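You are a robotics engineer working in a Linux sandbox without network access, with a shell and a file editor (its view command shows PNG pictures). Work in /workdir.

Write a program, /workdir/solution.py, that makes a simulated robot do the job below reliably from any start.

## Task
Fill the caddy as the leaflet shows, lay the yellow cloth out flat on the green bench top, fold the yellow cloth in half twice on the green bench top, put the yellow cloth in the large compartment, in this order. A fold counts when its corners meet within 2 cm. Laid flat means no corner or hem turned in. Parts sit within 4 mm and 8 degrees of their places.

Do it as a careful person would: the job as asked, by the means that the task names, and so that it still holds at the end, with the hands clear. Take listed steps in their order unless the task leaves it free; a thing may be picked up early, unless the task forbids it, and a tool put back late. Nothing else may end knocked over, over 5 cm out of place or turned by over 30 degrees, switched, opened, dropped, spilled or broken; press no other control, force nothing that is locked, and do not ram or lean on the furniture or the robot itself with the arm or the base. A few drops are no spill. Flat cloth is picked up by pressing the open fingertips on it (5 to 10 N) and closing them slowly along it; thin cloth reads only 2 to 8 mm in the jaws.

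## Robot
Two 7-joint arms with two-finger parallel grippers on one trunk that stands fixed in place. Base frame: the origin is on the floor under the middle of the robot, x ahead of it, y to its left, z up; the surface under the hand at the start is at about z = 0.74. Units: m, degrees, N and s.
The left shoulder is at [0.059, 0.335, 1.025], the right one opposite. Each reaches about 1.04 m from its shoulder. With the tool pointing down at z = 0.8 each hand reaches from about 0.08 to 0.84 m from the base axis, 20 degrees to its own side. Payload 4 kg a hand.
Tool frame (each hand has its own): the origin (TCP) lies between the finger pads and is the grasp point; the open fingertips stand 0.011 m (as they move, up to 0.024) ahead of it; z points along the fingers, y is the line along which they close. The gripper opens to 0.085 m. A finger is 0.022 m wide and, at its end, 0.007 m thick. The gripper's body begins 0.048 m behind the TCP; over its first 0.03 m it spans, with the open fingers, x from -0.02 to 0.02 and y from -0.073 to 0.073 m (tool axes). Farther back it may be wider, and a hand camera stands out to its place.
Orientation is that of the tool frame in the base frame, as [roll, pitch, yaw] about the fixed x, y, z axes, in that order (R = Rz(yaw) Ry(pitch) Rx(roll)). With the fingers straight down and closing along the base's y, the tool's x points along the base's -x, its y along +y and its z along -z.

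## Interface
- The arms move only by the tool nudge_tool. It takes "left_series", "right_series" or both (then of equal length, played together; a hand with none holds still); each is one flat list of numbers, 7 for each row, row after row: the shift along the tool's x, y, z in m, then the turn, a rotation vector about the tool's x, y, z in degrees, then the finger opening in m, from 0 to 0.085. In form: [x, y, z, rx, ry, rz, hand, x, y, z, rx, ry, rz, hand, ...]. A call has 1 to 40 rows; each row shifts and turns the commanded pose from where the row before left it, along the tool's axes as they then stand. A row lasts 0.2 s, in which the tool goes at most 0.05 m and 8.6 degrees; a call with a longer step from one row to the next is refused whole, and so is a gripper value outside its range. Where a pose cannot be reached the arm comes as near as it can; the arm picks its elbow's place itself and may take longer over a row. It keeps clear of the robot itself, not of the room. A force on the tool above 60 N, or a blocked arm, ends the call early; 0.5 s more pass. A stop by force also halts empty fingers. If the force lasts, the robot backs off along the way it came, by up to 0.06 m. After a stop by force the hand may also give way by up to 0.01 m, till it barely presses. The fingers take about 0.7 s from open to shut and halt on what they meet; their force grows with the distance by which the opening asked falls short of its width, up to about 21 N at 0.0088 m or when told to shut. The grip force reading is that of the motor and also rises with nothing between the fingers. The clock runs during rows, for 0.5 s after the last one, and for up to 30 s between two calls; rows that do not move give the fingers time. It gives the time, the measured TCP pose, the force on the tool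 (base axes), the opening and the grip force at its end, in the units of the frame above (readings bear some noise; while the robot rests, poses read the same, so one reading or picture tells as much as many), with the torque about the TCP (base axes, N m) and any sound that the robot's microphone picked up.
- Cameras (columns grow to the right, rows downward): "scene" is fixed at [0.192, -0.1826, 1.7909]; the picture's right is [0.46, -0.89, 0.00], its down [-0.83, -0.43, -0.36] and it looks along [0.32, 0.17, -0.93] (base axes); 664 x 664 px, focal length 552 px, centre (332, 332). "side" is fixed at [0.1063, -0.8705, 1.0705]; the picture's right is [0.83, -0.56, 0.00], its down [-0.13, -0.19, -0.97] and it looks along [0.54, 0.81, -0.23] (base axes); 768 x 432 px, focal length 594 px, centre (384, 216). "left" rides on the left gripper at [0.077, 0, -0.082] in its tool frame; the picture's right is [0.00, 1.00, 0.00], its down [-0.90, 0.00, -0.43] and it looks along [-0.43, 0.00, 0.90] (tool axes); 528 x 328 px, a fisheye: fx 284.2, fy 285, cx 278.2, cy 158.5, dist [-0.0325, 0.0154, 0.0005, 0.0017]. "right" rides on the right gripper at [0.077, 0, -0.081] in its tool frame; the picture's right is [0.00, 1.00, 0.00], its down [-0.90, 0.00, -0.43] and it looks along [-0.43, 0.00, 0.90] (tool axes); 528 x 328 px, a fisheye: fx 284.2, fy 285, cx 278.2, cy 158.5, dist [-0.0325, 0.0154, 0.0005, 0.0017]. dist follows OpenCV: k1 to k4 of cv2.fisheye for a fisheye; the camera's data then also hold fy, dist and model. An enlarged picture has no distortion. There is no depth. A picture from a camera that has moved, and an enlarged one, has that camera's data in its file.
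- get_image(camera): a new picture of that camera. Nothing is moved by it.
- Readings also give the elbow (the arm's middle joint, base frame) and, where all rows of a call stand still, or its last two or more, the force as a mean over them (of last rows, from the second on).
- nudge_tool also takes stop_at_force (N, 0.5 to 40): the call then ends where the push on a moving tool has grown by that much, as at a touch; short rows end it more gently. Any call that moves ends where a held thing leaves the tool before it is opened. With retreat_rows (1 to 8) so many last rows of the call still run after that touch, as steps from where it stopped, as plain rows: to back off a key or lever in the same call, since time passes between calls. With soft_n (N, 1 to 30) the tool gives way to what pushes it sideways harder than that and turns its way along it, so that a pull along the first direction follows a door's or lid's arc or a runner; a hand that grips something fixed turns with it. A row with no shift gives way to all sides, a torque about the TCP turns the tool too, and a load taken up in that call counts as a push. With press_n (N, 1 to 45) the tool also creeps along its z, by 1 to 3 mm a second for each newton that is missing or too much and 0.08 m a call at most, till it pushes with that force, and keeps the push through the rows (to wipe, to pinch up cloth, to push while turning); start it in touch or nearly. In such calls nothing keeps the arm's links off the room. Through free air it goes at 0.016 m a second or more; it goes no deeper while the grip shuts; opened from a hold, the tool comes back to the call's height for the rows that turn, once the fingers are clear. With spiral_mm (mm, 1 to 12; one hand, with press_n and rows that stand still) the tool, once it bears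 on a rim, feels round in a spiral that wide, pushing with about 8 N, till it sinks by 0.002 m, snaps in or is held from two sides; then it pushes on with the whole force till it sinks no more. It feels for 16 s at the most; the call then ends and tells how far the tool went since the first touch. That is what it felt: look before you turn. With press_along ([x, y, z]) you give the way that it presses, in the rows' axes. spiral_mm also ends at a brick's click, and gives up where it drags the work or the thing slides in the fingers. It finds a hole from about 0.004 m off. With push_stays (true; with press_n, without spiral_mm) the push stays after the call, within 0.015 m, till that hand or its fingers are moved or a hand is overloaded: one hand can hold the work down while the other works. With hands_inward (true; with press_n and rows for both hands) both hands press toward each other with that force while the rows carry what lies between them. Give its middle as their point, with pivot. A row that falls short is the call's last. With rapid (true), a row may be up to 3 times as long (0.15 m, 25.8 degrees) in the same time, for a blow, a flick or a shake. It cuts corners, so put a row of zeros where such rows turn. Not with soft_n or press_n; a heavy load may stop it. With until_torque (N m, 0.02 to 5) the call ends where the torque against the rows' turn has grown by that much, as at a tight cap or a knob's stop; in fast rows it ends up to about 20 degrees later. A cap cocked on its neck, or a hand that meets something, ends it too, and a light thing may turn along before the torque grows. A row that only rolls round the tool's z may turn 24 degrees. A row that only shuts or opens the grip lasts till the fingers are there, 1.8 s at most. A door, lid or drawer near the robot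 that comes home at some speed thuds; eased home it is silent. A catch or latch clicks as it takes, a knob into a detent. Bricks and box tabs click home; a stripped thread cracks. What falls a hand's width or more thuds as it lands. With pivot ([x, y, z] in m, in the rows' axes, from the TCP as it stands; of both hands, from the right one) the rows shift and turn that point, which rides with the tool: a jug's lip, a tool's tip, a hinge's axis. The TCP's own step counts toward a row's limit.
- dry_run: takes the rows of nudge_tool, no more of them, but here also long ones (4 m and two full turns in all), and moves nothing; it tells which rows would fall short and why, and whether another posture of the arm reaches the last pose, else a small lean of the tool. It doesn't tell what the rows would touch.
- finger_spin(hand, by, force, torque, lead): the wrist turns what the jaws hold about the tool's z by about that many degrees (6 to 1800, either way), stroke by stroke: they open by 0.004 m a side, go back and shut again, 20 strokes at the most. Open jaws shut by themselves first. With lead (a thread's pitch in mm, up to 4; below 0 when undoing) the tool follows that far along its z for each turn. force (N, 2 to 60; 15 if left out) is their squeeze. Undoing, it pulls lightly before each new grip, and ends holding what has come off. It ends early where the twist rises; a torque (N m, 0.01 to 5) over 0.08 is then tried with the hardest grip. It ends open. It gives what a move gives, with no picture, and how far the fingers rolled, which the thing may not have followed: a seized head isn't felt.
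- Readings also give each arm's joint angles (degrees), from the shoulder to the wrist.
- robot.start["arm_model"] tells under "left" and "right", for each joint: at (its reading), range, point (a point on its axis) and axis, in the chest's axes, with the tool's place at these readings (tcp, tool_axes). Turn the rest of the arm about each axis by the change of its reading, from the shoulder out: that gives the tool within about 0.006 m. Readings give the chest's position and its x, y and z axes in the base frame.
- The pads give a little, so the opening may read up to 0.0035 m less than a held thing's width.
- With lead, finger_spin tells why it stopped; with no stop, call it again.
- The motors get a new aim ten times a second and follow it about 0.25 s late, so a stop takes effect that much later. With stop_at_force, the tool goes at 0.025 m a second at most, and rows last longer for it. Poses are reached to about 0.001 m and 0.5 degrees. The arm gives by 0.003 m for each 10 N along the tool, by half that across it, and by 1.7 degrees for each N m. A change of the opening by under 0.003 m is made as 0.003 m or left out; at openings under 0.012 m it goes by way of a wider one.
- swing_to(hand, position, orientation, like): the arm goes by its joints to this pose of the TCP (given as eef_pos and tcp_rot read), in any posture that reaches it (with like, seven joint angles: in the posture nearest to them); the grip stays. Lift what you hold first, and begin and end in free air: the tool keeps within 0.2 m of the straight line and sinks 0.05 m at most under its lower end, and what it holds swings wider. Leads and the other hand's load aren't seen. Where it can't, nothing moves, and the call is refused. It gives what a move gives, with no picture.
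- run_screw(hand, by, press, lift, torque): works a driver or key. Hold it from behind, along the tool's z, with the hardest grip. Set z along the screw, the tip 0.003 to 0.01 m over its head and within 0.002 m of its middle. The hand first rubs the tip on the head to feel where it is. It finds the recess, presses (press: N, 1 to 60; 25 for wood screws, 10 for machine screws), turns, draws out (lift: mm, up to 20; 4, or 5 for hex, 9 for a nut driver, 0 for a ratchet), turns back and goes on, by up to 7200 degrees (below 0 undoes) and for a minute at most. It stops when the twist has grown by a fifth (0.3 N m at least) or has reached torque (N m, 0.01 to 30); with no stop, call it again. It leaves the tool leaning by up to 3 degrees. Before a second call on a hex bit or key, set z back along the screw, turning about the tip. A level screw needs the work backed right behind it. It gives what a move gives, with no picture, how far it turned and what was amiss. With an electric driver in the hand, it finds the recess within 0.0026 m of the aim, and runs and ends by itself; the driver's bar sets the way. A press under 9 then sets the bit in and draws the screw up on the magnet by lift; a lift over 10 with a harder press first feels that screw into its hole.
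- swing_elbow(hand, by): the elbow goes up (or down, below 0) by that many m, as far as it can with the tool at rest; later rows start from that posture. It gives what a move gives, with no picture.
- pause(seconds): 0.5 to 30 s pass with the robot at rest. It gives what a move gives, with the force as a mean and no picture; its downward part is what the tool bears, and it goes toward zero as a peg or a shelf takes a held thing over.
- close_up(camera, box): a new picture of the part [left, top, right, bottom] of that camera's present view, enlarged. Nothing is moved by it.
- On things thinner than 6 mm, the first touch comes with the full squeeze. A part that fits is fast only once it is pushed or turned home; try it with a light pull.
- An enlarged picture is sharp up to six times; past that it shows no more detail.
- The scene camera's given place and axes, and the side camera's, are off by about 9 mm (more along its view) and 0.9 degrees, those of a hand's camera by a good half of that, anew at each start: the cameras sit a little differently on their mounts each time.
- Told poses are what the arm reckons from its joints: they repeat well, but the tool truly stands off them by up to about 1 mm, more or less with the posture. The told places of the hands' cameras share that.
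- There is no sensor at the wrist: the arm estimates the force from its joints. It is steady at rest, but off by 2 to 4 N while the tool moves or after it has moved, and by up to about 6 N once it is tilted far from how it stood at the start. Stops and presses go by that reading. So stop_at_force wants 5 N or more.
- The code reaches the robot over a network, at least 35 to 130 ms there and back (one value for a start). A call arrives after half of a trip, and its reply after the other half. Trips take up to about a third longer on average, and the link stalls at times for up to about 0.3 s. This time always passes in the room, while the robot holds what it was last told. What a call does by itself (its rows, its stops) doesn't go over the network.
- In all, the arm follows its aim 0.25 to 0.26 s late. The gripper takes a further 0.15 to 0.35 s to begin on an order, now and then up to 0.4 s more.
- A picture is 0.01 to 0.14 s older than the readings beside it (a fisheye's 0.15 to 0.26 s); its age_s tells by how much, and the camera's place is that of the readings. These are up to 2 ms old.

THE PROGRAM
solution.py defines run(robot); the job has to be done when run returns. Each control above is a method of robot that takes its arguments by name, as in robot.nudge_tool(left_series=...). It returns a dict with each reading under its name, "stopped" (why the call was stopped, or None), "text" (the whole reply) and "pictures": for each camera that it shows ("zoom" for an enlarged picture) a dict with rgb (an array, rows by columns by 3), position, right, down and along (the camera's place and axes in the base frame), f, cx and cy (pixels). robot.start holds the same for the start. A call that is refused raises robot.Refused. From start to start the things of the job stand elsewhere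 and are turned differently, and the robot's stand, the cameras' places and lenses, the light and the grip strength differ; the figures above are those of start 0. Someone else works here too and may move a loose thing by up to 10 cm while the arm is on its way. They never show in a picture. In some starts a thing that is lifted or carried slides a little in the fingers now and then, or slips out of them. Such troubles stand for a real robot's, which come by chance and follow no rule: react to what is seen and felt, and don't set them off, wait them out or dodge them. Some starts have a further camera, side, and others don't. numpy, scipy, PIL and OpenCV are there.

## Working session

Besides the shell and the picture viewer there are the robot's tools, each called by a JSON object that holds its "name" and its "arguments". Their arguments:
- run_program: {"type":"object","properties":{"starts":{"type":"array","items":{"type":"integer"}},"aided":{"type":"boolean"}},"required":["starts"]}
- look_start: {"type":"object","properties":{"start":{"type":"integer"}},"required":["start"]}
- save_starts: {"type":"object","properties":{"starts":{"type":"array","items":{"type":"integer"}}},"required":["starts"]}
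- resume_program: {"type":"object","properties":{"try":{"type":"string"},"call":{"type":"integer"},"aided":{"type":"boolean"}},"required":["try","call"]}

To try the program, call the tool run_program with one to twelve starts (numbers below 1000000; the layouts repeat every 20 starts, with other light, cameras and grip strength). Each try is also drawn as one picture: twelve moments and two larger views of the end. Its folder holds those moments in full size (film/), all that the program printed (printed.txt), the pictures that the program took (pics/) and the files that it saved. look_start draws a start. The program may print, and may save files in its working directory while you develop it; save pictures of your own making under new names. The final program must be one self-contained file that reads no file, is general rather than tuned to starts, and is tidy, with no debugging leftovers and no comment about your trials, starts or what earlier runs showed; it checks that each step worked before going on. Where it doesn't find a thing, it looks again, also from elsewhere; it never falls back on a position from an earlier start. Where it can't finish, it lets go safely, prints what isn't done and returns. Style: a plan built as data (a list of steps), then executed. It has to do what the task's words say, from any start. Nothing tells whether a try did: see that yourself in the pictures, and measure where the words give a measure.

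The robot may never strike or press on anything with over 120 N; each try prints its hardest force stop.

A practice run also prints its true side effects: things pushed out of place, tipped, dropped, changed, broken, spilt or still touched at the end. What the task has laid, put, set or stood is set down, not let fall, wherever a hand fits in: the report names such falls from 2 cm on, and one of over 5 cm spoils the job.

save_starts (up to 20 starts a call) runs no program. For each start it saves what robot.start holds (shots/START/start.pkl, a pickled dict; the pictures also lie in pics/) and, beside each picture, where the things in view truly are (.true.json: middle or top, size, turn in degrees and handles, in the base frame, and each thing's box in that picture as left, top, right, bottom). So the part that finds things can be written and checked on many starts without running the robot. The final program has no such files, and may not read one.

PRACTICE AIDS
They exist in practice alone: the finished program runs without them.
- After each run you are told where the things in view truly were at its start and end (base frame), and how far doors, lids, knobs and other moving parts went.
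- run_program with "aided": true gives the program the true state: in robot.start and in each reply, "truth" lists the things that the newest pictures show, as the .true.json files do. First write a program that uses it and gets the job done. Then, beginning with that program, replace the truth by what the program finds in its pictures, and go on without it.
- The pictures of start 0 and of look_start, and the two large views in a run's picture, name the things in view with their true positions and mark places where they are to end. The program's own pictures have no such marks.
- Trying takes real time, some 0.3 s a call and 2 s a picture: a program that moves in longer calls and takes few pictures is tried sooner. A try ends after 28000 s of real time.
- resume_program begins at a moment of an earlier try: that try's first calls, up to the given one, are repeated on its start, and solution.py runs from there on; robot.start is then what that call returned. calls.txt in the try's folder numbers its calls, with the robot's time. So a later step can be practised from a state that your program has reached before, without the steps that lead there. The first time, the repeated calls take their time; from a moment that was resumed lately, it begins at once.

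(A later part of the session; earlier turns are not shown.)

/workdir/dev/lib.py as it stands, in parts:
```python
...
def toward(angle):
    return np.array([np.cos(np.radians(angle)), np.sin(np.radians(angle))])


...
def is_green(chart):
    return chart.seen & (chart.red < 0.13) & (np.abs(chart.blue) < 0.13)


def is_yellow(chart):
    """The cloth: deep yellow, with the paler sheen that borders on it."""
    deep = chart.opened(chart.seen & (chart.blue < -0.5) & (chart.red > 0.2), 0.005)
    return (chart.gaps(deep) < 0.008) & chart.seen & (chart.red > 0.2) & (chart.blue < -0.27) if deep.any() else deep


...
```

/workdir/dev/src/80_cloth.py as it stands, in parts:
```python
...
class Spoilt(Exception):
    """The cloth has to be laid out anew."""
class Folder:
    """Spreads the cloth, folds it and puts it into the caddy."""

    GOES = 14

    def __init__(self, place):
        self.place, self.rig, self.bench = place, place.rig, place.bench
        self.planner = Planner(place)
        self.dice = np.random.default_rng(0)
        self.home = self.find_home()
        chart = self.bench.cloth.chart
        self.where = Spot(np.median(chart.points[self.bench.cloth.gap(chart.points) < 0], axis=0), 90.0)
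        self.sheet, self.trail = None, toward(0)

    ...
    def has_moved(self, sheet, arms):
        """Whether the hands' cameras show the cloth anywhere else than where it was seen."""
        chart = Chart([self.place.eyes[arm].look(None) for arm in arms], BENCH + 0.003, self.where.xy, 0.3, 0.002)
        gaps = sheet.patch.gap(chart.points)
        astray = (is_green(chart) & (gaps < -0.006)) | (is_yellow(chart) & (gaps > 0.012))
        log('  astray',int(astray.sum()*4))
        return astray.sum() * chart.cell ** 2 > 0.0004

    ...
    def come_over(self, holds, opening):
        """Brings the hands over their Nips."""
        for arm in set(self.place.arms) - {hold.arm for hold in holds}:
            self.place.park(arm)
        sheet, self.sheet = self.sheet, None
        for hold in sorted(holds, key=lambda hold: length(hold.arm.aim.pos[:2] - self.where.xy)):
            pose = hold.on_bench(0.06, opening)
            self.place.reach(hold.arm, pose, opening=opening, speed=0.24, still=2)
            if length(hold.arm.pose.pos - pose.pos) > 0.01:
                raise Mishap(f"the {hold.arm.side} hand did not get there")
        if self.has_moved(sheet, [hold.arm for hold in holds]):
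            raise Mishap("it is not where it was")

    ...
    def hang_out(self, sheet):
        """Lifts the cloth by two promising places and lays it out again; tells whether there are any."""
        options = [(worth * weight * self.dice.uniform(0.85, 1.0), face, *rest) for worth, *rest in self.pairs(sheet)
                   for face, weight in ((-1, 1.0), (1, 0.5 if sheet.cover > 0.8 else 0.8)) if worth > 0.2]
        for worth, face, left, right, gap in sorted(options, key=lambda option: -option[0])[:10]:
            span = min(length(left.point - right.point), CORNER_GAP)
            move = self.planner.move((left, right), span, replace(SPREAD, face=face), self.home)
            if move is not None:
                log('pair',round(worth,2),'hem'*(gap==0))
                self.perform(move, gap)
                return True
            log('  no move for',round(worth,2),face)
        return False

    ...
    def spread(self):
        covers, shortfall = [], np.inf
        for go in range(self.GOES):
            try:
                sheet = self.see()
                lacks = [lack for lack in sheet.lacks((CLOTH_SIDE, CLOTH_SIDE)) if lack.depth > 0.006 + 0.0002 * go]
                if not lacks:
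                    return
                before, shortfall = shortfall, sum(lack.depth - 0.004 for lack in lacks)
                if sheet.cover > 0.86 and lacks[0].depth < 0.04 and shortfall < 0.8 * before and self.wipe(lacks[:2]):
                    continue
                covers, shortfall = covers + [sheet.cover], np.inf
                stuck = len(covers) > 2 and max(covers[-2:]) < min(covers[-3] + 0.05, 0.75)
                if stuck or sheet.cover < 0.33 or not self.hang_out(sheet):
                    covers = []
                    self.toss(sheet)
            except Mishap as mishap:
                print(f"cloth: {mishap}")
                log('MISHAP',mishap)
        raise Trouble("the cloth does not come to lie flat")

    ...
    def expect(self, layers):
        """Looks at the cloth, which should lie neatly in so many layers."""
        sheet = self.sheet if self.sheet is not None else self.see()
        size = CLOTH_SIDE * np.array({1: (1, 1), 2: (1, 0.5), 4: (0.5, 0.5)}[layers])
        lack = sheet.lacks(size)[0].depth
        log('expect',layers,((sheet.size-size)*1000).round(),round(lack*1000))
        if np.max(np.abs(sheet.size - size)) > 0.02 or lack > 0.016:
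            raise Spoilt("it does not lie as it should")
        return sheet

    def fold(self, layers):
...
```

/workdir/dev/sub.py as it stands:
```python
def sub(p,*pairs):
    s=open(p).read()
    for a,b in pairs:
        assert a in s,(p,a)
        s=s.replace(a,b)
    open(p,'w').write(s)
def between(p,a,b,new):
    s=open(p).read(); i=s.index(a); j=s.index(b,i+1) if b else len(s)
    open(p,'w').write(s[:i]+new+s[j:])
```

```bash
cd /workdir; cat dev/src/70_sheet.py dev/src/75_holds.py dev/src/90_plan.py dev/dbg.py dev/build.sh dev/lastn.sh
```

```text
# ---------------------------------------------------------------- the cloth as it is seen

CLOTH_SIDE = 0.293
STEP = 0.001


@dataclass(frozen=True)
class Corner:
    """A point of the outline; `trust` runs from 0 for a blunt bend to 1 for a crisp right angle."""
    index: int
    tip: np.ndarray
    inward: np.ndarray
    angle: float
    trust: float


@dataclass(frozen=True)
class Lack:
    """A point that the cloth should reach and does not, by `depth`; `inward` leads from it to the cloth."""
    point: np.ndarray
    inward: np.ndarray
    depth: float


class Sheet:
    """The cloth's outline, as points one STEP apart that run anticlockwise."""

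    def __init__(self, chart, line):
        self.chart = chart
        line = ndimage.gaussian_filter1d(line, 1.2, axis=0, mode="wrap")
        line = line if np.sum(cross2(line, np.roll(line, -1, 0))) > 0 else line[::-1]
        run = np.concatenate([[0.0], np.cumsum(length(np.diff(line, axis=0)))])
        self.line = np.stack([np.interp(np.arange(0, run[-1], STEP), run, values) for values in line.T], -1)
        self.patch = Patch(chart, chart.filled(self.line))
        self.cover = area(self.line) / CLOTH_SIDE ** 2
        centre, size, yaw = cv2.minAreaRect(np.float32(self.line))
        self.spot = Spot(np.array(centre), yaw if size[0] >= size[1] else yaw + 90)
        self.size = np.array([max(size), min(size)])
        self.unseen = self.line[chart.read(chart.gaps(~chart.seen), self.line) < 0.003]
        self.corners = self.find_corners()

    def stretch(self, index, first, last):
        """The points from `first` to `last` metres along the outline, counted from an index."""
        steps = np.linspace(first, last, int(abs(last - first) / STEP) + 1) / STEP
        return self.line[(index + np.int32(np.round(steps))) % len(self.line)]

    def angles(self, reach):
        """The inner angle at each point, taken this far to both sides."""
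        ahead, behind = (np.roll(self.line, way * int(reach / STEP), 0) - self.line for way in (-1, 1))
        return np.degrees(np.arctan2(cross2(ahead, behind), np.sum(ahead * behind, -1))) % 360

    def find_corners(self):
        near, far = self.angles(0.009), self.angles(0.028)
        sharp = near + far
        peaks = np.flatnonzero((sharp == ndimage.minimum_filter1d(sharp, 41, mode="wrap")) & (far < 145))
        corners = []
        for index in peaks:
            sides = [self.stretch(index, way * 0.004, way * 0.03) for way in (1, -1)]
            inward = unit(sum(unit(side[-1] - side[0]) for side in sides))
            trust = np.exp(-0.5 * (((far[index] - 93) / 16) ** 2 + ((near[index] - 100) / 20) ** 2))
            corners.append(Corner(index, self.line[index] - 0.0015 * inward, inward, far[index], float(trust)))
        return corners

    def straight(self, corner, way):
        """How far the outline runs on from a corner before it bends off."""
        points = self.stretch(corner.index, 0.0, way * 1.1 * CLOTH_SIDE)
        onward = np.sum(unit(points[35:-20] - points[0]) * unit(points[55:] - points[35:-20]), -1)
        return STEP * (45 + np.argmax(np.append(onward < 0.9, True)))

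    def hem_point(self, corner, way, run):
        """A point of the hem this far from a corner, and the way into the cloth there."""
        edge = self.stretch(corner.index, way * (run - 0.015), way * (run + 0.005))
        return edge[-6], way * across(unit(edge[-1] - edge[0]))

    def fitted(self, size):
        """The Spot of the rectangle of this size that holds the outline and follows most of it."""
        def misses(x):
            gaps = spot_of(x).gap(self.line[::3], size)
            return np.where(gaps > 0, 2 * gaps, gaps)
        start = [*self.spot.xy, np.radians(self.spot.yaw)]
        return spot_of(least_squares(misses, start, loss="soft_l1", f_scale=0.002, x_scale=0.01).x)

    def lacks(self, size):
        """Where the outline falls short of a rectangle's of this size, the worst place first."""
        tips = self.fitted(size).place(np.multiply(size, [(-0.5, -0.5), (0.5, -0.5), (0.5, 0.5), (-0.5, 0.5)]))
        sides = list(zip(tips, np.roll(tips, -1, 0)))
        points = np.vstack([np.linspace(start, end, 20, endpoint=False) for start, end in sides])
        inwards = [toward(bearing(end - start) + (90 if k else 45)) for start, end in sides for k in range(20)]
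        depths, nearest = cKDTree(self.line).query(points)
        depths *= self.patch.gap(points) > 0
        lacks = []
        for k in np.argsort(-depths - 0.003 * (np.arange(80) % 20 == 0)):
            if all(length(points[k] - lack.point) > 0.1 for lack in lacks):
                inward = unit(self.line[nearest[k]] - points[k] + 0.008 * inwards[k])
                lacks.append(Lack(points[k], inward, float(depths[k])))
        return lacks
# ---------------------------------------------------------------- holding and laying cloth

NIP_DEPTH = 0.034


def nod(angle):
    return turn_matrix(np.radians([0.0, angle, 0.0]))


@dataclass(frozen=True)
class Nip:
    """Where cloth is pinched up: the fingers meet at `point`, closing along `inward`, toward the cloth's body.

    With `still` at 1 the inner finger rests and the outer one goes the whole `span`; at 0 both go alike.
    In the air `inward` is turned by `slant` from the way that the cloth hangs.
    """
    point: np.ndarray
    inward: np.ndarray
    slant: float = 0.0
    span: float = 0.044
    still: float = 1.0
    wad: tuple = (0.0009, 0.025)    # the openings that tell of a good hold

    @staticmethod
    def at_corner(corner, slant=0.0):
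        return Nip(corner.tip + NIP_DEPTH * corner.inward, corner.inward, slant)

    @staticmethod
    def at_hem(edge, inward):
        return Nip(edge + 0.056 * inward, inward)


@dataclass(frozen=True)
class Hold:
    """A hand at a Nip; `facing` (1 or -1) picks the side that its camera is on, `pitch` leans it that way."""
    arm: Arm
    nip: Nip
    facing: int
    pitch: float

    def pose(self, point, height, turn, opening):
        axes = turn @ spin(90 * self.facing) @ nod(self.pitch) @ FINGERS_DOWN
        height += 0.008 * abs(toward(self.pitch)[1])
        return Pose.from_axes(at_height(point, BENCH + height) - fingertip(opening) * axes[:, 2], axes)

    def on_bench(self, height, opening=0.0, roll=0.0):
        nip = self.nip
        point = nip.point - nip.inward * nip.still * opening / 2
        return self.pose(point, height, spin(bearing(nip.inward)) @ nod(-roll), opening)

    def in_lane(self, lane, offset, stage, face, opening=0.0):
        back, aside, height, sag, roll = stage
        turn = spin(lane.yaw) @ nod(sag) @ spin(face * self.nip.slant) @ nod(-roll) @ spin(90 - 90 * face)
        return self.pose(lane.place([back, aside + face * offset]), height, turn, opening)


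@dataclass(frozen=True)
class Lay:
    """How hanging cloth is laid in a lane, a Spot at the hands' last place that points along the trailing cloth."""
    hang: float             # length of what hangs from the fingers
    width: float
    drag: float             # how far the hem is drawn over the bench as the cloth comes down
    roll: float             # how far the fingers lean in the end
    low: float              # their height then
    sway: float = 0.0       # a last drag to one side and back, which draws out pleats
    face: int = 1           # -1 lays it other face up, so that the creases of the pinch curl up and can be wiped out
    floor: float = 0.0      # height of what it is laid on
    clear: float = 0.02     # height at which its hem is carried

    @property
    def course(self):
        """Stages: distance back along the lane, distance aside, height, slope of the cloth, lean of the fingers on it."""
        last, run, low = 0.6 * self.sway, self.hang + self.drag, self.floor + self.low
        stages = [(last + run, 0, self.floor + self.hang + 0.02, 65, 90),
                  (last + 0.45 * run, 0, self.floor + 0.5 * self.hang, 40, 57 + self.roll / 2), (last, 0, low, 0, self.roll)]
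        return stages + [(share * last, aside * self.sway, low, 0, self.roll)
                         for share, aside in ((0.67, 0.7), (0.25, -0.7), (0, 0)) if self.sway]

    @property
    def head(self):
        return self.course[0][0], 0, self.hang + self.clear, 65, 90

    @property
    def parting(self):
        back = 0.0008 * self.roll
        return [(-back, 0, self.floor + 0.045, 0, self.roll), (-back - 0.005, 0, 0.11, 0, self.roll / 2)]

    def ground(self):
        """Points round where the cloth will rest, and round all that it and the hands sweep."""
        def rim(front, back, half):
            share = np.linspace(0, 1, 7)
            return np.array([(front + s * (back - front), y) for s in share for y in (-half, half)]
                            + [(x, half * (2 * s - 1)) for s in share[1:-1] for x in (front, back)])
        return (rim(-0.04, self.hang, self.width / 2),
                rim(-0.04 - 0.002 * self.roll, self.head[0], self.width / 2 + 0.7 * self.sway))


@dataclass(frozen=True)
class Move:
    """Cloth taken up by one or two Holds `gap` apart, the first on the left as seen along it, and laid in a lane."""
    holds: tuple
    gap: float
    lay: Lay
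    lane: Spot

    def poses(self, stage, opening=0.0):
        return {hold.arm: hold.in_lane(self.lane, side * self.gap / 2, stage, self.lay.face, opening)
                for hold, side in zip(self.holds, (1, -1))}

    def rising(self):
        """Poses from the pinch up to the head of the lane."""
        lay, nips = self.lay, [hold.nip for hold in self.holds]
        first, last = np.mean([nip.point for nip in nips], 0), self.lane.place(lay.head[:2])
        yaw = bearing(-across(nips[0].point - nips[1].point) if len(nips) > 1 else nips[0].inward)
        share = min(0.5, 0.06 / length(last - first)) if lay.floor else 0.5
        midway = Spot(first + share * (last - first), yaw + share * wrap(self.lane.yaw + 90 - 90 * lay.face - yaw))
        hanging = replace(self, lane=midway, lay=replace(lay, face=1))
        return [{hold.arm: hold.on_bench(0.05) for hold in self.holds},
                hanging.poses((0, 0, (1.0 if lay.floor else 0.85) * lay.hang + lay.clear, 70, 75)), self.poses(lay.head)]

    def keys(self):
        return self.rising() + [self.poses(stage) for stage in self.lay.course[1:] + self.lay.parting]


def arms_gap(postures):
    """The least distance between two arms' forearms and hands, given {arm: joints}."""
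    bodies = []
    for arm, joints in postures.items():
        tip, axes, points, _ = arm.forward(joints)
        wrist = tip - arm.links[2] * axes[:, 2]
        centres = np.vstack([tip + HAND_BALLS[:, :3] @ axes.T, np.linspace(wrist, points[3], 6)])
        bodies.append((centres, np.concatenate([HAND_BALLS[:, 3], np.full(6, 0.08)])))
    (ones, radii), (others, more) = bodies
    return float(np.min(length(ones[:, None] - others) - radii[:, None] - more))


class Planner:
    """Finds hands and lanes for cloth."""

    PITCHES = (0, 10, -10, 20, -20)

    def __init__(self, place):
        self.place, self.bench = place, place.bench

    def room(self, points):
        return self.bench.room(points, but=self.bench.cloth)

    def holds(self, arm, nip):
        """The Holds that an arm can take at a Nip, with their postures, the plainest first."""
        fingers = nip.point + np.outer([-nip.span * (1 + nip.still) / 2, nip.span * (1 - nip.still) / 2], nip.inward)
        if min(self.room(fingers).min() - 0.02, self.bench.inset(fingers).min() - 0.005) < 0:
            return []
        holds = (Hold(arm, nip, facing, pitch) for pitch in self.PITCHES for facing in (1, -1))
        return [(hold, joints) for hold in holds if (joints := arm.posture(hold.on_bench(0.0))) is not None]

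    def crews(self, nips):
        """Ways to share Nips out among the hands: each a list of (Hold, posture), the plainest first."""
        crews = []
        for arms in itertools.permutations(self.place.arms, len(nips)):
            if arms[0].sign * (nips[0].point - nips[-1].point)[1] < 0:
                continue
            for crew in itertools.product(*(self.holds(arm, nip) for arm, nip in zip(arms, nips))):
                gap = arms_gap({hold.arm: joints for hold, joints in crew}) if len(crew) > 1 else 1.0
                if gap > 0.015:
                    twist = sum(abs(np.degrees(joints[6])) for _, joints in crew)
                    crews.append((sum(abs(hold.pitch) for hold, _ in crew) + twist / 40 - 200 * min(gap, 0.05), crew))
        return [crew for _, crew in sorted(crews, key=lambda pair: pair[0])]

    def lanes(self, holds, gap, lay, home):
        """Lanes with room for a Lay, within the arms' reach and near `home`, the best first, each with its cost."""
        grid = block(np.arange(0.2, 0.86, 0.02), np.arange(-0.4, 0.66, 0.03), [0.0])[:, :2]
        if len(holds) > 1:
            yaws = [(turn + 90 - 90 * holds[0].arm.sign * lay.face, abs(turn) / 500) for turn in range(-48, 49, 12)]
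        else:
            yaws = [(bearing(lay.face * holds[0].nip.inward) + turn, abs(turn) / 3000) for turn in range(-180, 180, 15)]
        rest, sweep = lay.ground()
        lanes = []
        for yaw, cost in yaws:
            turned = Move(holds, gap, lay, Spot(np.zeros(2), yaw))
            resting, swept = (grid[:, None] + turned.lane.place(points) for points in (rest, sweep))
            room = np.minimum(self.room(swept).min(1), self.bench.inset(resting).min(1))
            spare = np.min([arm.spare_reach(at_height(grid, 0.0) + pose.pos - arm.links[2] * pose.axes[:, 2])
                            for stage in lay.course + lay.parting for arm, pose in turned.poses(stage).items()], 0)
            cost += length(resting.mean(1) - home) + 4 * np.maximum(0.04 - room, 0) + 4 * np.maximum(0.04 - spare, 0)
            lanes += [(cost[k], Spot(grid[k], yaw)) for k in np.flatnonzero((room > 0.005) & (spare > 0.01))]
        lanes.sort(key=lambda pair: pair[0])
        return lanes[:8] + lanes[8:200:12]

    def feasible(self, move, crew):
        state = {hold.arm: (hold.on_bench(0.0), joints) for hold, joints in crew}
        for poses in move.keys():
            for arm, goal in poses.items():
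                state[arm] = arm.wind(state[arm][1], state[arm][0], goal, short=True)
                if state[arm][0] is None or arm.posture(goal, 5) is None:
                    return False
            if len(crew) > 1 and arms_gap({arm: joints for arm, (_, joints) in state.items()}) < 0.0:
                return False
        return True

    def move(self, nips, gap, lay, home=None, lanes=None):
        """The best Move for these Nips, toward `home` or into one of the lanes given with their costs, or None."""
        options = []
        for rank, crew in enumerate(self.crews(nips)[:20 if lanes else 6]):
            holds = tuple(hold for hold, _ in crew)
            options += [(cost + 0.03 * rank, Move(holds, gap, lay, lane), crew)
                        for cost, lane in lanes or self.lanes(holds, gap, lay, home)]
        options.sort(key=lambda option: option[0])
        return next((move for _, move, crew in options if self.feasible(move, crew)), None)
# ---------------------------------------------------------------- the plan

class Job:
    """The robot at its bench, with the helpers that the steps of the plan call on."""

    def __init__(self, robot):
        self.place = Workplace(robot)

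    @cached_property
    def filler(self):
        return Filler(self.place)

    @cached_property
    def folder(self):
        return Folder(self.place)


@dataclass(frozen=True)
class Step:
    name: str
    act: Callable
    goes: int = 1           # how often it is tried in a row


LAY_FLAT = Step("lay the cloth out flat", lambda job: job.folder.spread())
PLAN = [
    Step("look over the bench", lambda job: job.place.get_ready()),
    *(Step(f"put the {part.name} in its place", lambda job, part=part: job.filler.fit(part)) for part in PARTS),
    LAY_FLAT,
    Step("fold the cloth in half", lambda job: job.folder.fold(layers=1), goes=4),
    Step("fold the cloth in half again", lambda job: job.folder.fold(layers=2), goes=4),
    Step("put the cloth in the large compartment", lambda job: job.folder.stow(), goes=6),
    Step("take the hands clear", lambda job: [job.place.park(arm) for arm in job.place.arms]),
]
FRESH_STARTS = 1


def carry_out(job, step):
    for _ in range(step.goes):
        try:
            return step.act(job)
        except Mishap as mishap:
            print(f"{step.name}: {mishap}")
            log('MISHAP',step.name,mishap)
    raise Trouble("it went amiss time and again")


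def run(robot):
    robot=Spy(robot)
    job, index, fresh_starts = Job(robot), 0, 0
    try:
        while index < len(PLAN):
            try:
                log('STEP',PLAN[index].name,robot.n)
                carry_out(job, PLAN[index])
                index += 1
            except Spoilt as reason:
                print(f"{PLAN[index].name}: {reason}")
                log('SPOILT',reason)
                fresh_starts += 1
                if fresh_starts > FRESH_STARTS:
                    raise Trouble("the cloth came out wrong time and again") from reason
                index = PLAN.index(LAY_FLAT)
        log('DONE')
    except (Trouble, robot.Refused) as trouble:
        log('TROUBLE',trouble)
        print(f"Stopped: {trouble}. Not done: " + "; ".join(step.name for step in PLAN[index:]))
    except Exception:
        import traceback; log(traceback.format_exc())
    finally: save_shots()


# ---- development helpers
import pickle, time
np.set_printoptions(precision=4, suppress=True, linewidth=220)
SHOTS = []
LOG = open('log.txt', 'w')
def log(*a):
    print('[%.0f]' % LAST.get('clock', 0), *a, file=LOG, flush=True)
LAST = {}
class Spy:
    def __init__(s, robot):
        s.robot = robot; s.start = robot.start; s.Refused = robot.Refused; s.n = 0; s.verbose = False
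        LAST.update(robot.start)
    def __getattr__(s, name):
        def f(**kw):
            r = getattr(s.robot, name)(**kw); s.n += 1
            LAST.update(r)
            if name in ('get_image', 'close_up'):
                SHOTS.append(dict(n=s.n, cam=kw['camera'], pic=list(r['pictures'].values())[0], truth=r.get('truth'),
                                  read={k: v for k, v in LAST.items() if k not in ('pictures', 'text', 'truth', 'arm_model')}))
            if r.get('stopped') or any('sound' in k or 'heard' in k for k in r):
                if s.verbose or 'changed by as much' not in str(r.get('stopped')):
                    log('  !', s.n, name, str(r.get('stopped'))[:150], {k: v for k, v in r.items() if 'sound' in k or 'heard' in k})
            return r
        return f
def truth(name):
    for t in LAST.get('truth') or []:
        if name in t['name']: return t
def show(arm, tag=''):
    log(tag, arm.side, 'pos', arm.pose.pos, 'h %.1f' % arm.pose.heading, 'err', ((arm.pose.pos - arm.aim.pos) * 1000).round(1), 'F', arm.force, 'w', arm.width, 'q', np.degrees(arm.joints).round())
def save_shots():
    pickle.dump(SHOTS, open('shots.pkl', 'wb'))
NAMES={'divider':'divider','cream brush':'cream shoe brush','black brush':'black shoe brush','dauber':'round dauber','red tin':'red wax tin'}
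def tr(p): return truth(NAMES[p.name])
def off(p,s):
    t=tr(p)
    return t and ((s.local(t['centre'])*1000).round(1).tolist(),0 if p.round else round(float(wrap(s.yaw-t['yaw'],180)),1))
def offc(s):
    t=truth('wooden caddy')
    return t and ((s.local(t['centre'])*1000).round(1).tolist(),round(float(wrap(s.yaw-t['yaw'])),2))
def inhand(g):
    t=tr(g.part)
    return t and (((np.array(t['centre'])-g.arm.pose.pos)@g.arm.pose.axes-g.solid(np.array([0,0,g.part.size[2]/2])))*1000).round(1).tolist()+[t.get('tilt')]
def cloth(robot,tag,cam='scene'):
    if cam: robot.get_image(camera=cam)
    t=truth('cloth')
    if t is None: log(tag,'not seen'); return None
    c=np.array(t['own_corners']); d=[int(round(1000*length(c[i]-c[j]))) for i,j in ((0,1),(1,2),(2,3),(3,0),(0,2),(1,3))]
    log(tag,t['own_corners'],'open',t['lies_open'],'top',t['top_z'],'d',d)
    return c
def overhead(rig,arm,c,d=0.36,box=MIDDLE_BOX):
    for h in (20,60,100,0,140):
      for pitch in (0,10,20):
        p=viewing_pose(at_height(c,0.74),d,arm.sign*h,pitch)
        if arm.posture(p) is not None:
            rig.travel(arm,p,0.86,still=3,opening=0.085); rig.robot.close_up(camera=arm.side,box=list(box)); return
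def variant():
    try:
        n=int(open('/workdir/dev/counter').read())
        try: open('/workdir/dev/counter','w').write(str(n+1))
        except Exception as e: log('no write',e)
        return n
    except Exception as e: log('no read',e); return 0
MOVES=[]; SHEETS=[]
def note(f,s):
    t=truth('cloth'); c=np.array(t['own_corners']) if t else np.zeros((4,3))
    log('SEE',len(SHEETS),'cover %.2f size %s lacks %s'%(s.cover,(s.size*1000).round(),[int(1000*l.depth) for l in s.lacks((CLOTH_SIDE,CLOTH_SIDE))[:4]]),'UNSEEN'*(len(s.unseen)>0),'| open',t and t['lies_open'],'top',t and t['top_z'],'d',*[int(round(1000*length(c[i]-c[j]))) for i,j in ((0,1),(1,2),(2,3),(3,0),(0,2),(1,3))])
    SHEETS.append(dict(n=len(SHOTS),call=f.rig.robot.n,line=s.line,corner=s.chart.corner,cell=s.chart.cell,tint=np.float16(s.chart.tint),seen=s.chart.seen,truth=t,corners=[(k.tip,k.inward,k.trust) for k in s.corners]))
def save_shots():
    pickle.dump(SHOTS, open('shots.pkl', 'wb')); pickle.dump((SHEETS,MOVES),open('sheets.pkl','wb'))
#!/bin/bash
# usage: build.sh [experiment.py]  -> /workdir/solution.py
cd /workdir/dev
first=1; : > lib.py
for f in src/*.py; do [ $first = 1 ] || printf '\n\n' >> lib.py; first=0; cat $f >> lib.py; done
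if [ -n "$1" ]; then cat lib.py dbg.py $@ > ../solution.py; else cp lib.py ../solution.py; fi
python3 -c "import ast;ast.parse(open('/workdir/solution.py').read())"
#!/bin/bash
# lastn.sh N pattern cols size: logs of the newest N runs and a montage of their own pictures matching pattern
cd /workdir/dev; python3 - "$@" <<'PY'
import sys,glob,pickle,os,re
from mont import mont
n=int(sys.argv[1]); pat=sys.argv[2] if len(sys.argv)>2 else ''; ims=[]
if os.path.exists('/workdir/my/a.png'): os.remove('/workdir/my/a.png')
for d in sorted(glob.glob('/workdir/runs/*'))[-n:]:
    print('==',d[14:]); print(''.join(l[:230].rstrip()+'\n' for l in open(d+'/log.txt') if not re.search(os.environ.get('SKIP','^$'),l)),end='')
    if pat and os.path.exists(d+'/shots.pkl'): ims+=[s['pic']['rgb'] for s in pickle.load(open(d+'/shots.pkl','rb')) if re.search(pat,s['cam'])]
if ims: mont(ims[-int(os.environ.get('NMAX',24)):],'/workdir/my/a.png',int(sys.argv[3]),int(sys.argv[4]))
PY
```

```bash
cd /workdir; for s in 45 49 50; do echo == $s; grep -A40 'STEP lay' runs/065_start$s/log.txt | cut -c1-200 | head -24; done; grep -h astray runs/065_start4[12467]/log.txt
```

```text
== 45
[263] STEP lay the cloth out flat 135
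[273] SEE 0 cover 0.28 size [200. 199.] lacks [238, 187, 159, 121]  | open 0.28 top 0.804 d 119 163 201 124 131 243
[273] toss 85 0.71
[273] move [('left', -1, 0, [0.52, 0.263])] 0.0 [ 0.46 -0.1 ] 83 face -1
[278]   astray 1768
[278] MISHAP it is not where it was
[283] SEE 1 cover 0.27 size [202. 198.] lacks [239, 188, 162, 123]  | open 0.28 top 0.804 d 119 163 201 124 131 243
[283] toss 74 0.26
[283] move [('left', 1, 0, [0.488, 0.085])] 0.0 [0.5  0.23] -97 face -1
[288]   astray 2416
[288] MISHAP it is not where it was
[292] SEE 2 cover 0.28 size [202. 198.] lacks [244, 191, 166, 126]  | open 0.28 top 0.804 d 119 163 201 124 131 243
[292] toss 85 0.89
[292] move [('left', -1, 0, [0.52, 0.261])] 0.0 [ 0.46 -0.1 ] 83 face -1
[298]   astray 1444
[298] MISHAP it is not where it was
[302] SEE 3 cover 0.27 size [202. 198.] lacks [239, 188, 162, 122]  | open 0.28 top 0.804 d 119 163 201 124 131 243
[302] toss 90 0.95
[302] move [('left', -1, 0, [0.599, 0.146])] 0.0 [0.48 0.23] -96 face -1
[308]   astray 2368
[308] MISHAP it is not where it was
[312] SEE 4 cover 0.26 size [212. 192.] lacks [226, 173, 148, 140]  | open 0.28 top 0.804 d 119 163 201 124 131 243
[312] toss 83 0.49
[312] move [('left', 1, 0, [0.496, 0.084])] 0.0 [0.5  0.23] -97 face -1
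== 49
[324] STEP lay the cloth out flat 180
[328] SEE 0 cover 0.23 size [213. 157.] lacks [249, 209, 175, 169]  | open 0.24 top 0.8 d 126 215 129 107 144 231
[328] toss 36 0.0
[328] move [('left', -1, 0, [0.618, 0.19])] 0.0 [0.42 0.11] 56 face -1
[335]   astray 488
[335] MISHAP it is not where it was
[339] SEE 1 cover 0.22 size [214. 151.] lacks [248, 212, 176, 166]  | open 0.24 top 0.8 d 126 215 129 107 144 231
[339] toss 6 0.0
[339] move [('left', -1, 0, [0.689, 0.309])] 0.0 [0.52 0.08] 100 face -1
[344]   astray 1756
[344] MISHAP it is not where it was
[348] SEE 2 cover 0.23 size [215. 152.] lacks [247, 210, 176, 164]  | open 0.24 top 0.8 d 126 215 129 107 144 231
[348] toss 82 0.7
[348] move [('left', -1, 0, [0.722, 0.345])] 0.0 [0.5  0.08] 88 face -1
[354]   astray 1316
[354] MISHAP it is not where it was
[358] SEE 3 cover 0.23 size [215. 153.] lacks [248, 211, 175, 165]  | open 0.24 top 0.8 d 126 215 129 107 144 231
[358] toss 6 0.0
[358] move [('left', -1, 0, [0.69, 0.309])] 0.0 [0.52 0.08] 100 face -1
[364]   astray 1592
[364] MISHAP it is not where it was
[367] SEE 4 cover 0.23 size [214. 151.] lacks [246, 210, 173, 164]  | open 0.24 top 0.8 d 126 215 129 107 144 231
[367] toss 78 0.65
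[367] move [('left', -1, 0, [0.722, 0.346])] 0.0 [0.5  0.08] 88 face -1
== 50
[546] STEP lay the cloth out flat 283
[555] SEE 0 cover 0.21 size [233. 119.] lacks [231, 220, 190, 154]  | open 0.23 top 0.8 d 135 143 102 103 45 236
[555] toss 102 0.81
[555] move [('left', -1, 0, [0.617, 0.468])] 0.0 [ 0.48 -0.1 ] 72 face -1
[562]   astray 468
[562] MISHAP it is not where it was
[566] SEE 1 cover 0.21 size [233. 118.] lacks [231, 221, 191, 154]  | open 0.23 top 0.8 d 135 143 102 103 45 236
[566] toss 105 0.45
[566] move [('left', -1, 0, [0.617, 0.467])] 0.0 [ 0.48 -0.1 ] 70 face -1
[572]   astray 492
[572] MISHAP it is not where it was
[576] SEE 2 cover 0.21 size [233. 119.] lacks [230, 221, 191, 154]  | open 0.23 top 0.8 d 135 143 102 103 45 236
[576] toss 100 0.59
[576] move [('left', 1, 0, [0.636, 0.299])] 0.0 [0.62 0.2 ] -117 face -1
[581]   astray 500
[581] MISHAP it is not where it was
[584] SEE 3 cover 0.21 size [234. 119.] lacks [230, 220, 190, 154]  | open 0.23 top 0.8 d 135 143 102 103 45 236
[584] toss 99 0.74
[584] move [('left', 1, 0, [0.637, 0.298])] 0.0 [0.62 0.2 ] -117 face -1
[590]   astray 416
[590] MISHAP it is not where it was
[593] SEE 4 cover 0.21 size [234. 118.] lacks [231, 220, 191, 154]  | open 0.23 top 0.8 d 135 143 102 103 45 236
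[593] toss 103 0.45
[593] move [('left', -1, 0, [0.618, 0.467])] 0.0 [ 0.48 -0.1 ] 72 face -1
[412]   astray 1280
[422]   astray 1232
[432]   astray 272
[316]   astray 20
[360]   astray 184
[286]   astray 248
[334]   astray 412
[342]   astray 452
[351]   astray 488
[359]   astray 456
[368]   astray 384
[413]   astray 312
[457]   astray 0
```

```bash
cd /workdir/dev; python3 - <<'E'
from sub import *
sub('src/80_cloth.py',
("'hem'*(gap==0)","'hem' if gap==0 else ''"),
("astray = (is_green(chart) & (gaps < -0.006)) | (is_yellow(chart) & (gaps > 0.012))","astray = (is_green(chart) & (gaps < -0.007)) | (is_yellow(chart) & (gaps > 0.03))"),
("return astray.sum() * chart.cell ** 2 > 0.0004","return astray.sum() * chart.cell ** 2 > 0.0006"),
("        if self.has_moved(sheet, [hold.arm for hold in holds]):","        if self.layers and self.has_moved(sheet, [hold.arm for hold in holds]):"),
("self.sheet, self.trail = None, toward(0)","self.sheet, self.trail, self.layers = None, toward(0), 0"),
("        covers, shortfall = [], np.inf\n","        covers, shortfall, self.layers = [], np.inf, 0\n"),
("""            raise Spoilt("it does not lie as it should")
""","""            raise Spoilt("it does not lie as it should")
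        self.layers = layers
"""),
("GOES = 14","GOES = 20"),
)
E
./build.sh empty.py
```

```text
(no output)
```

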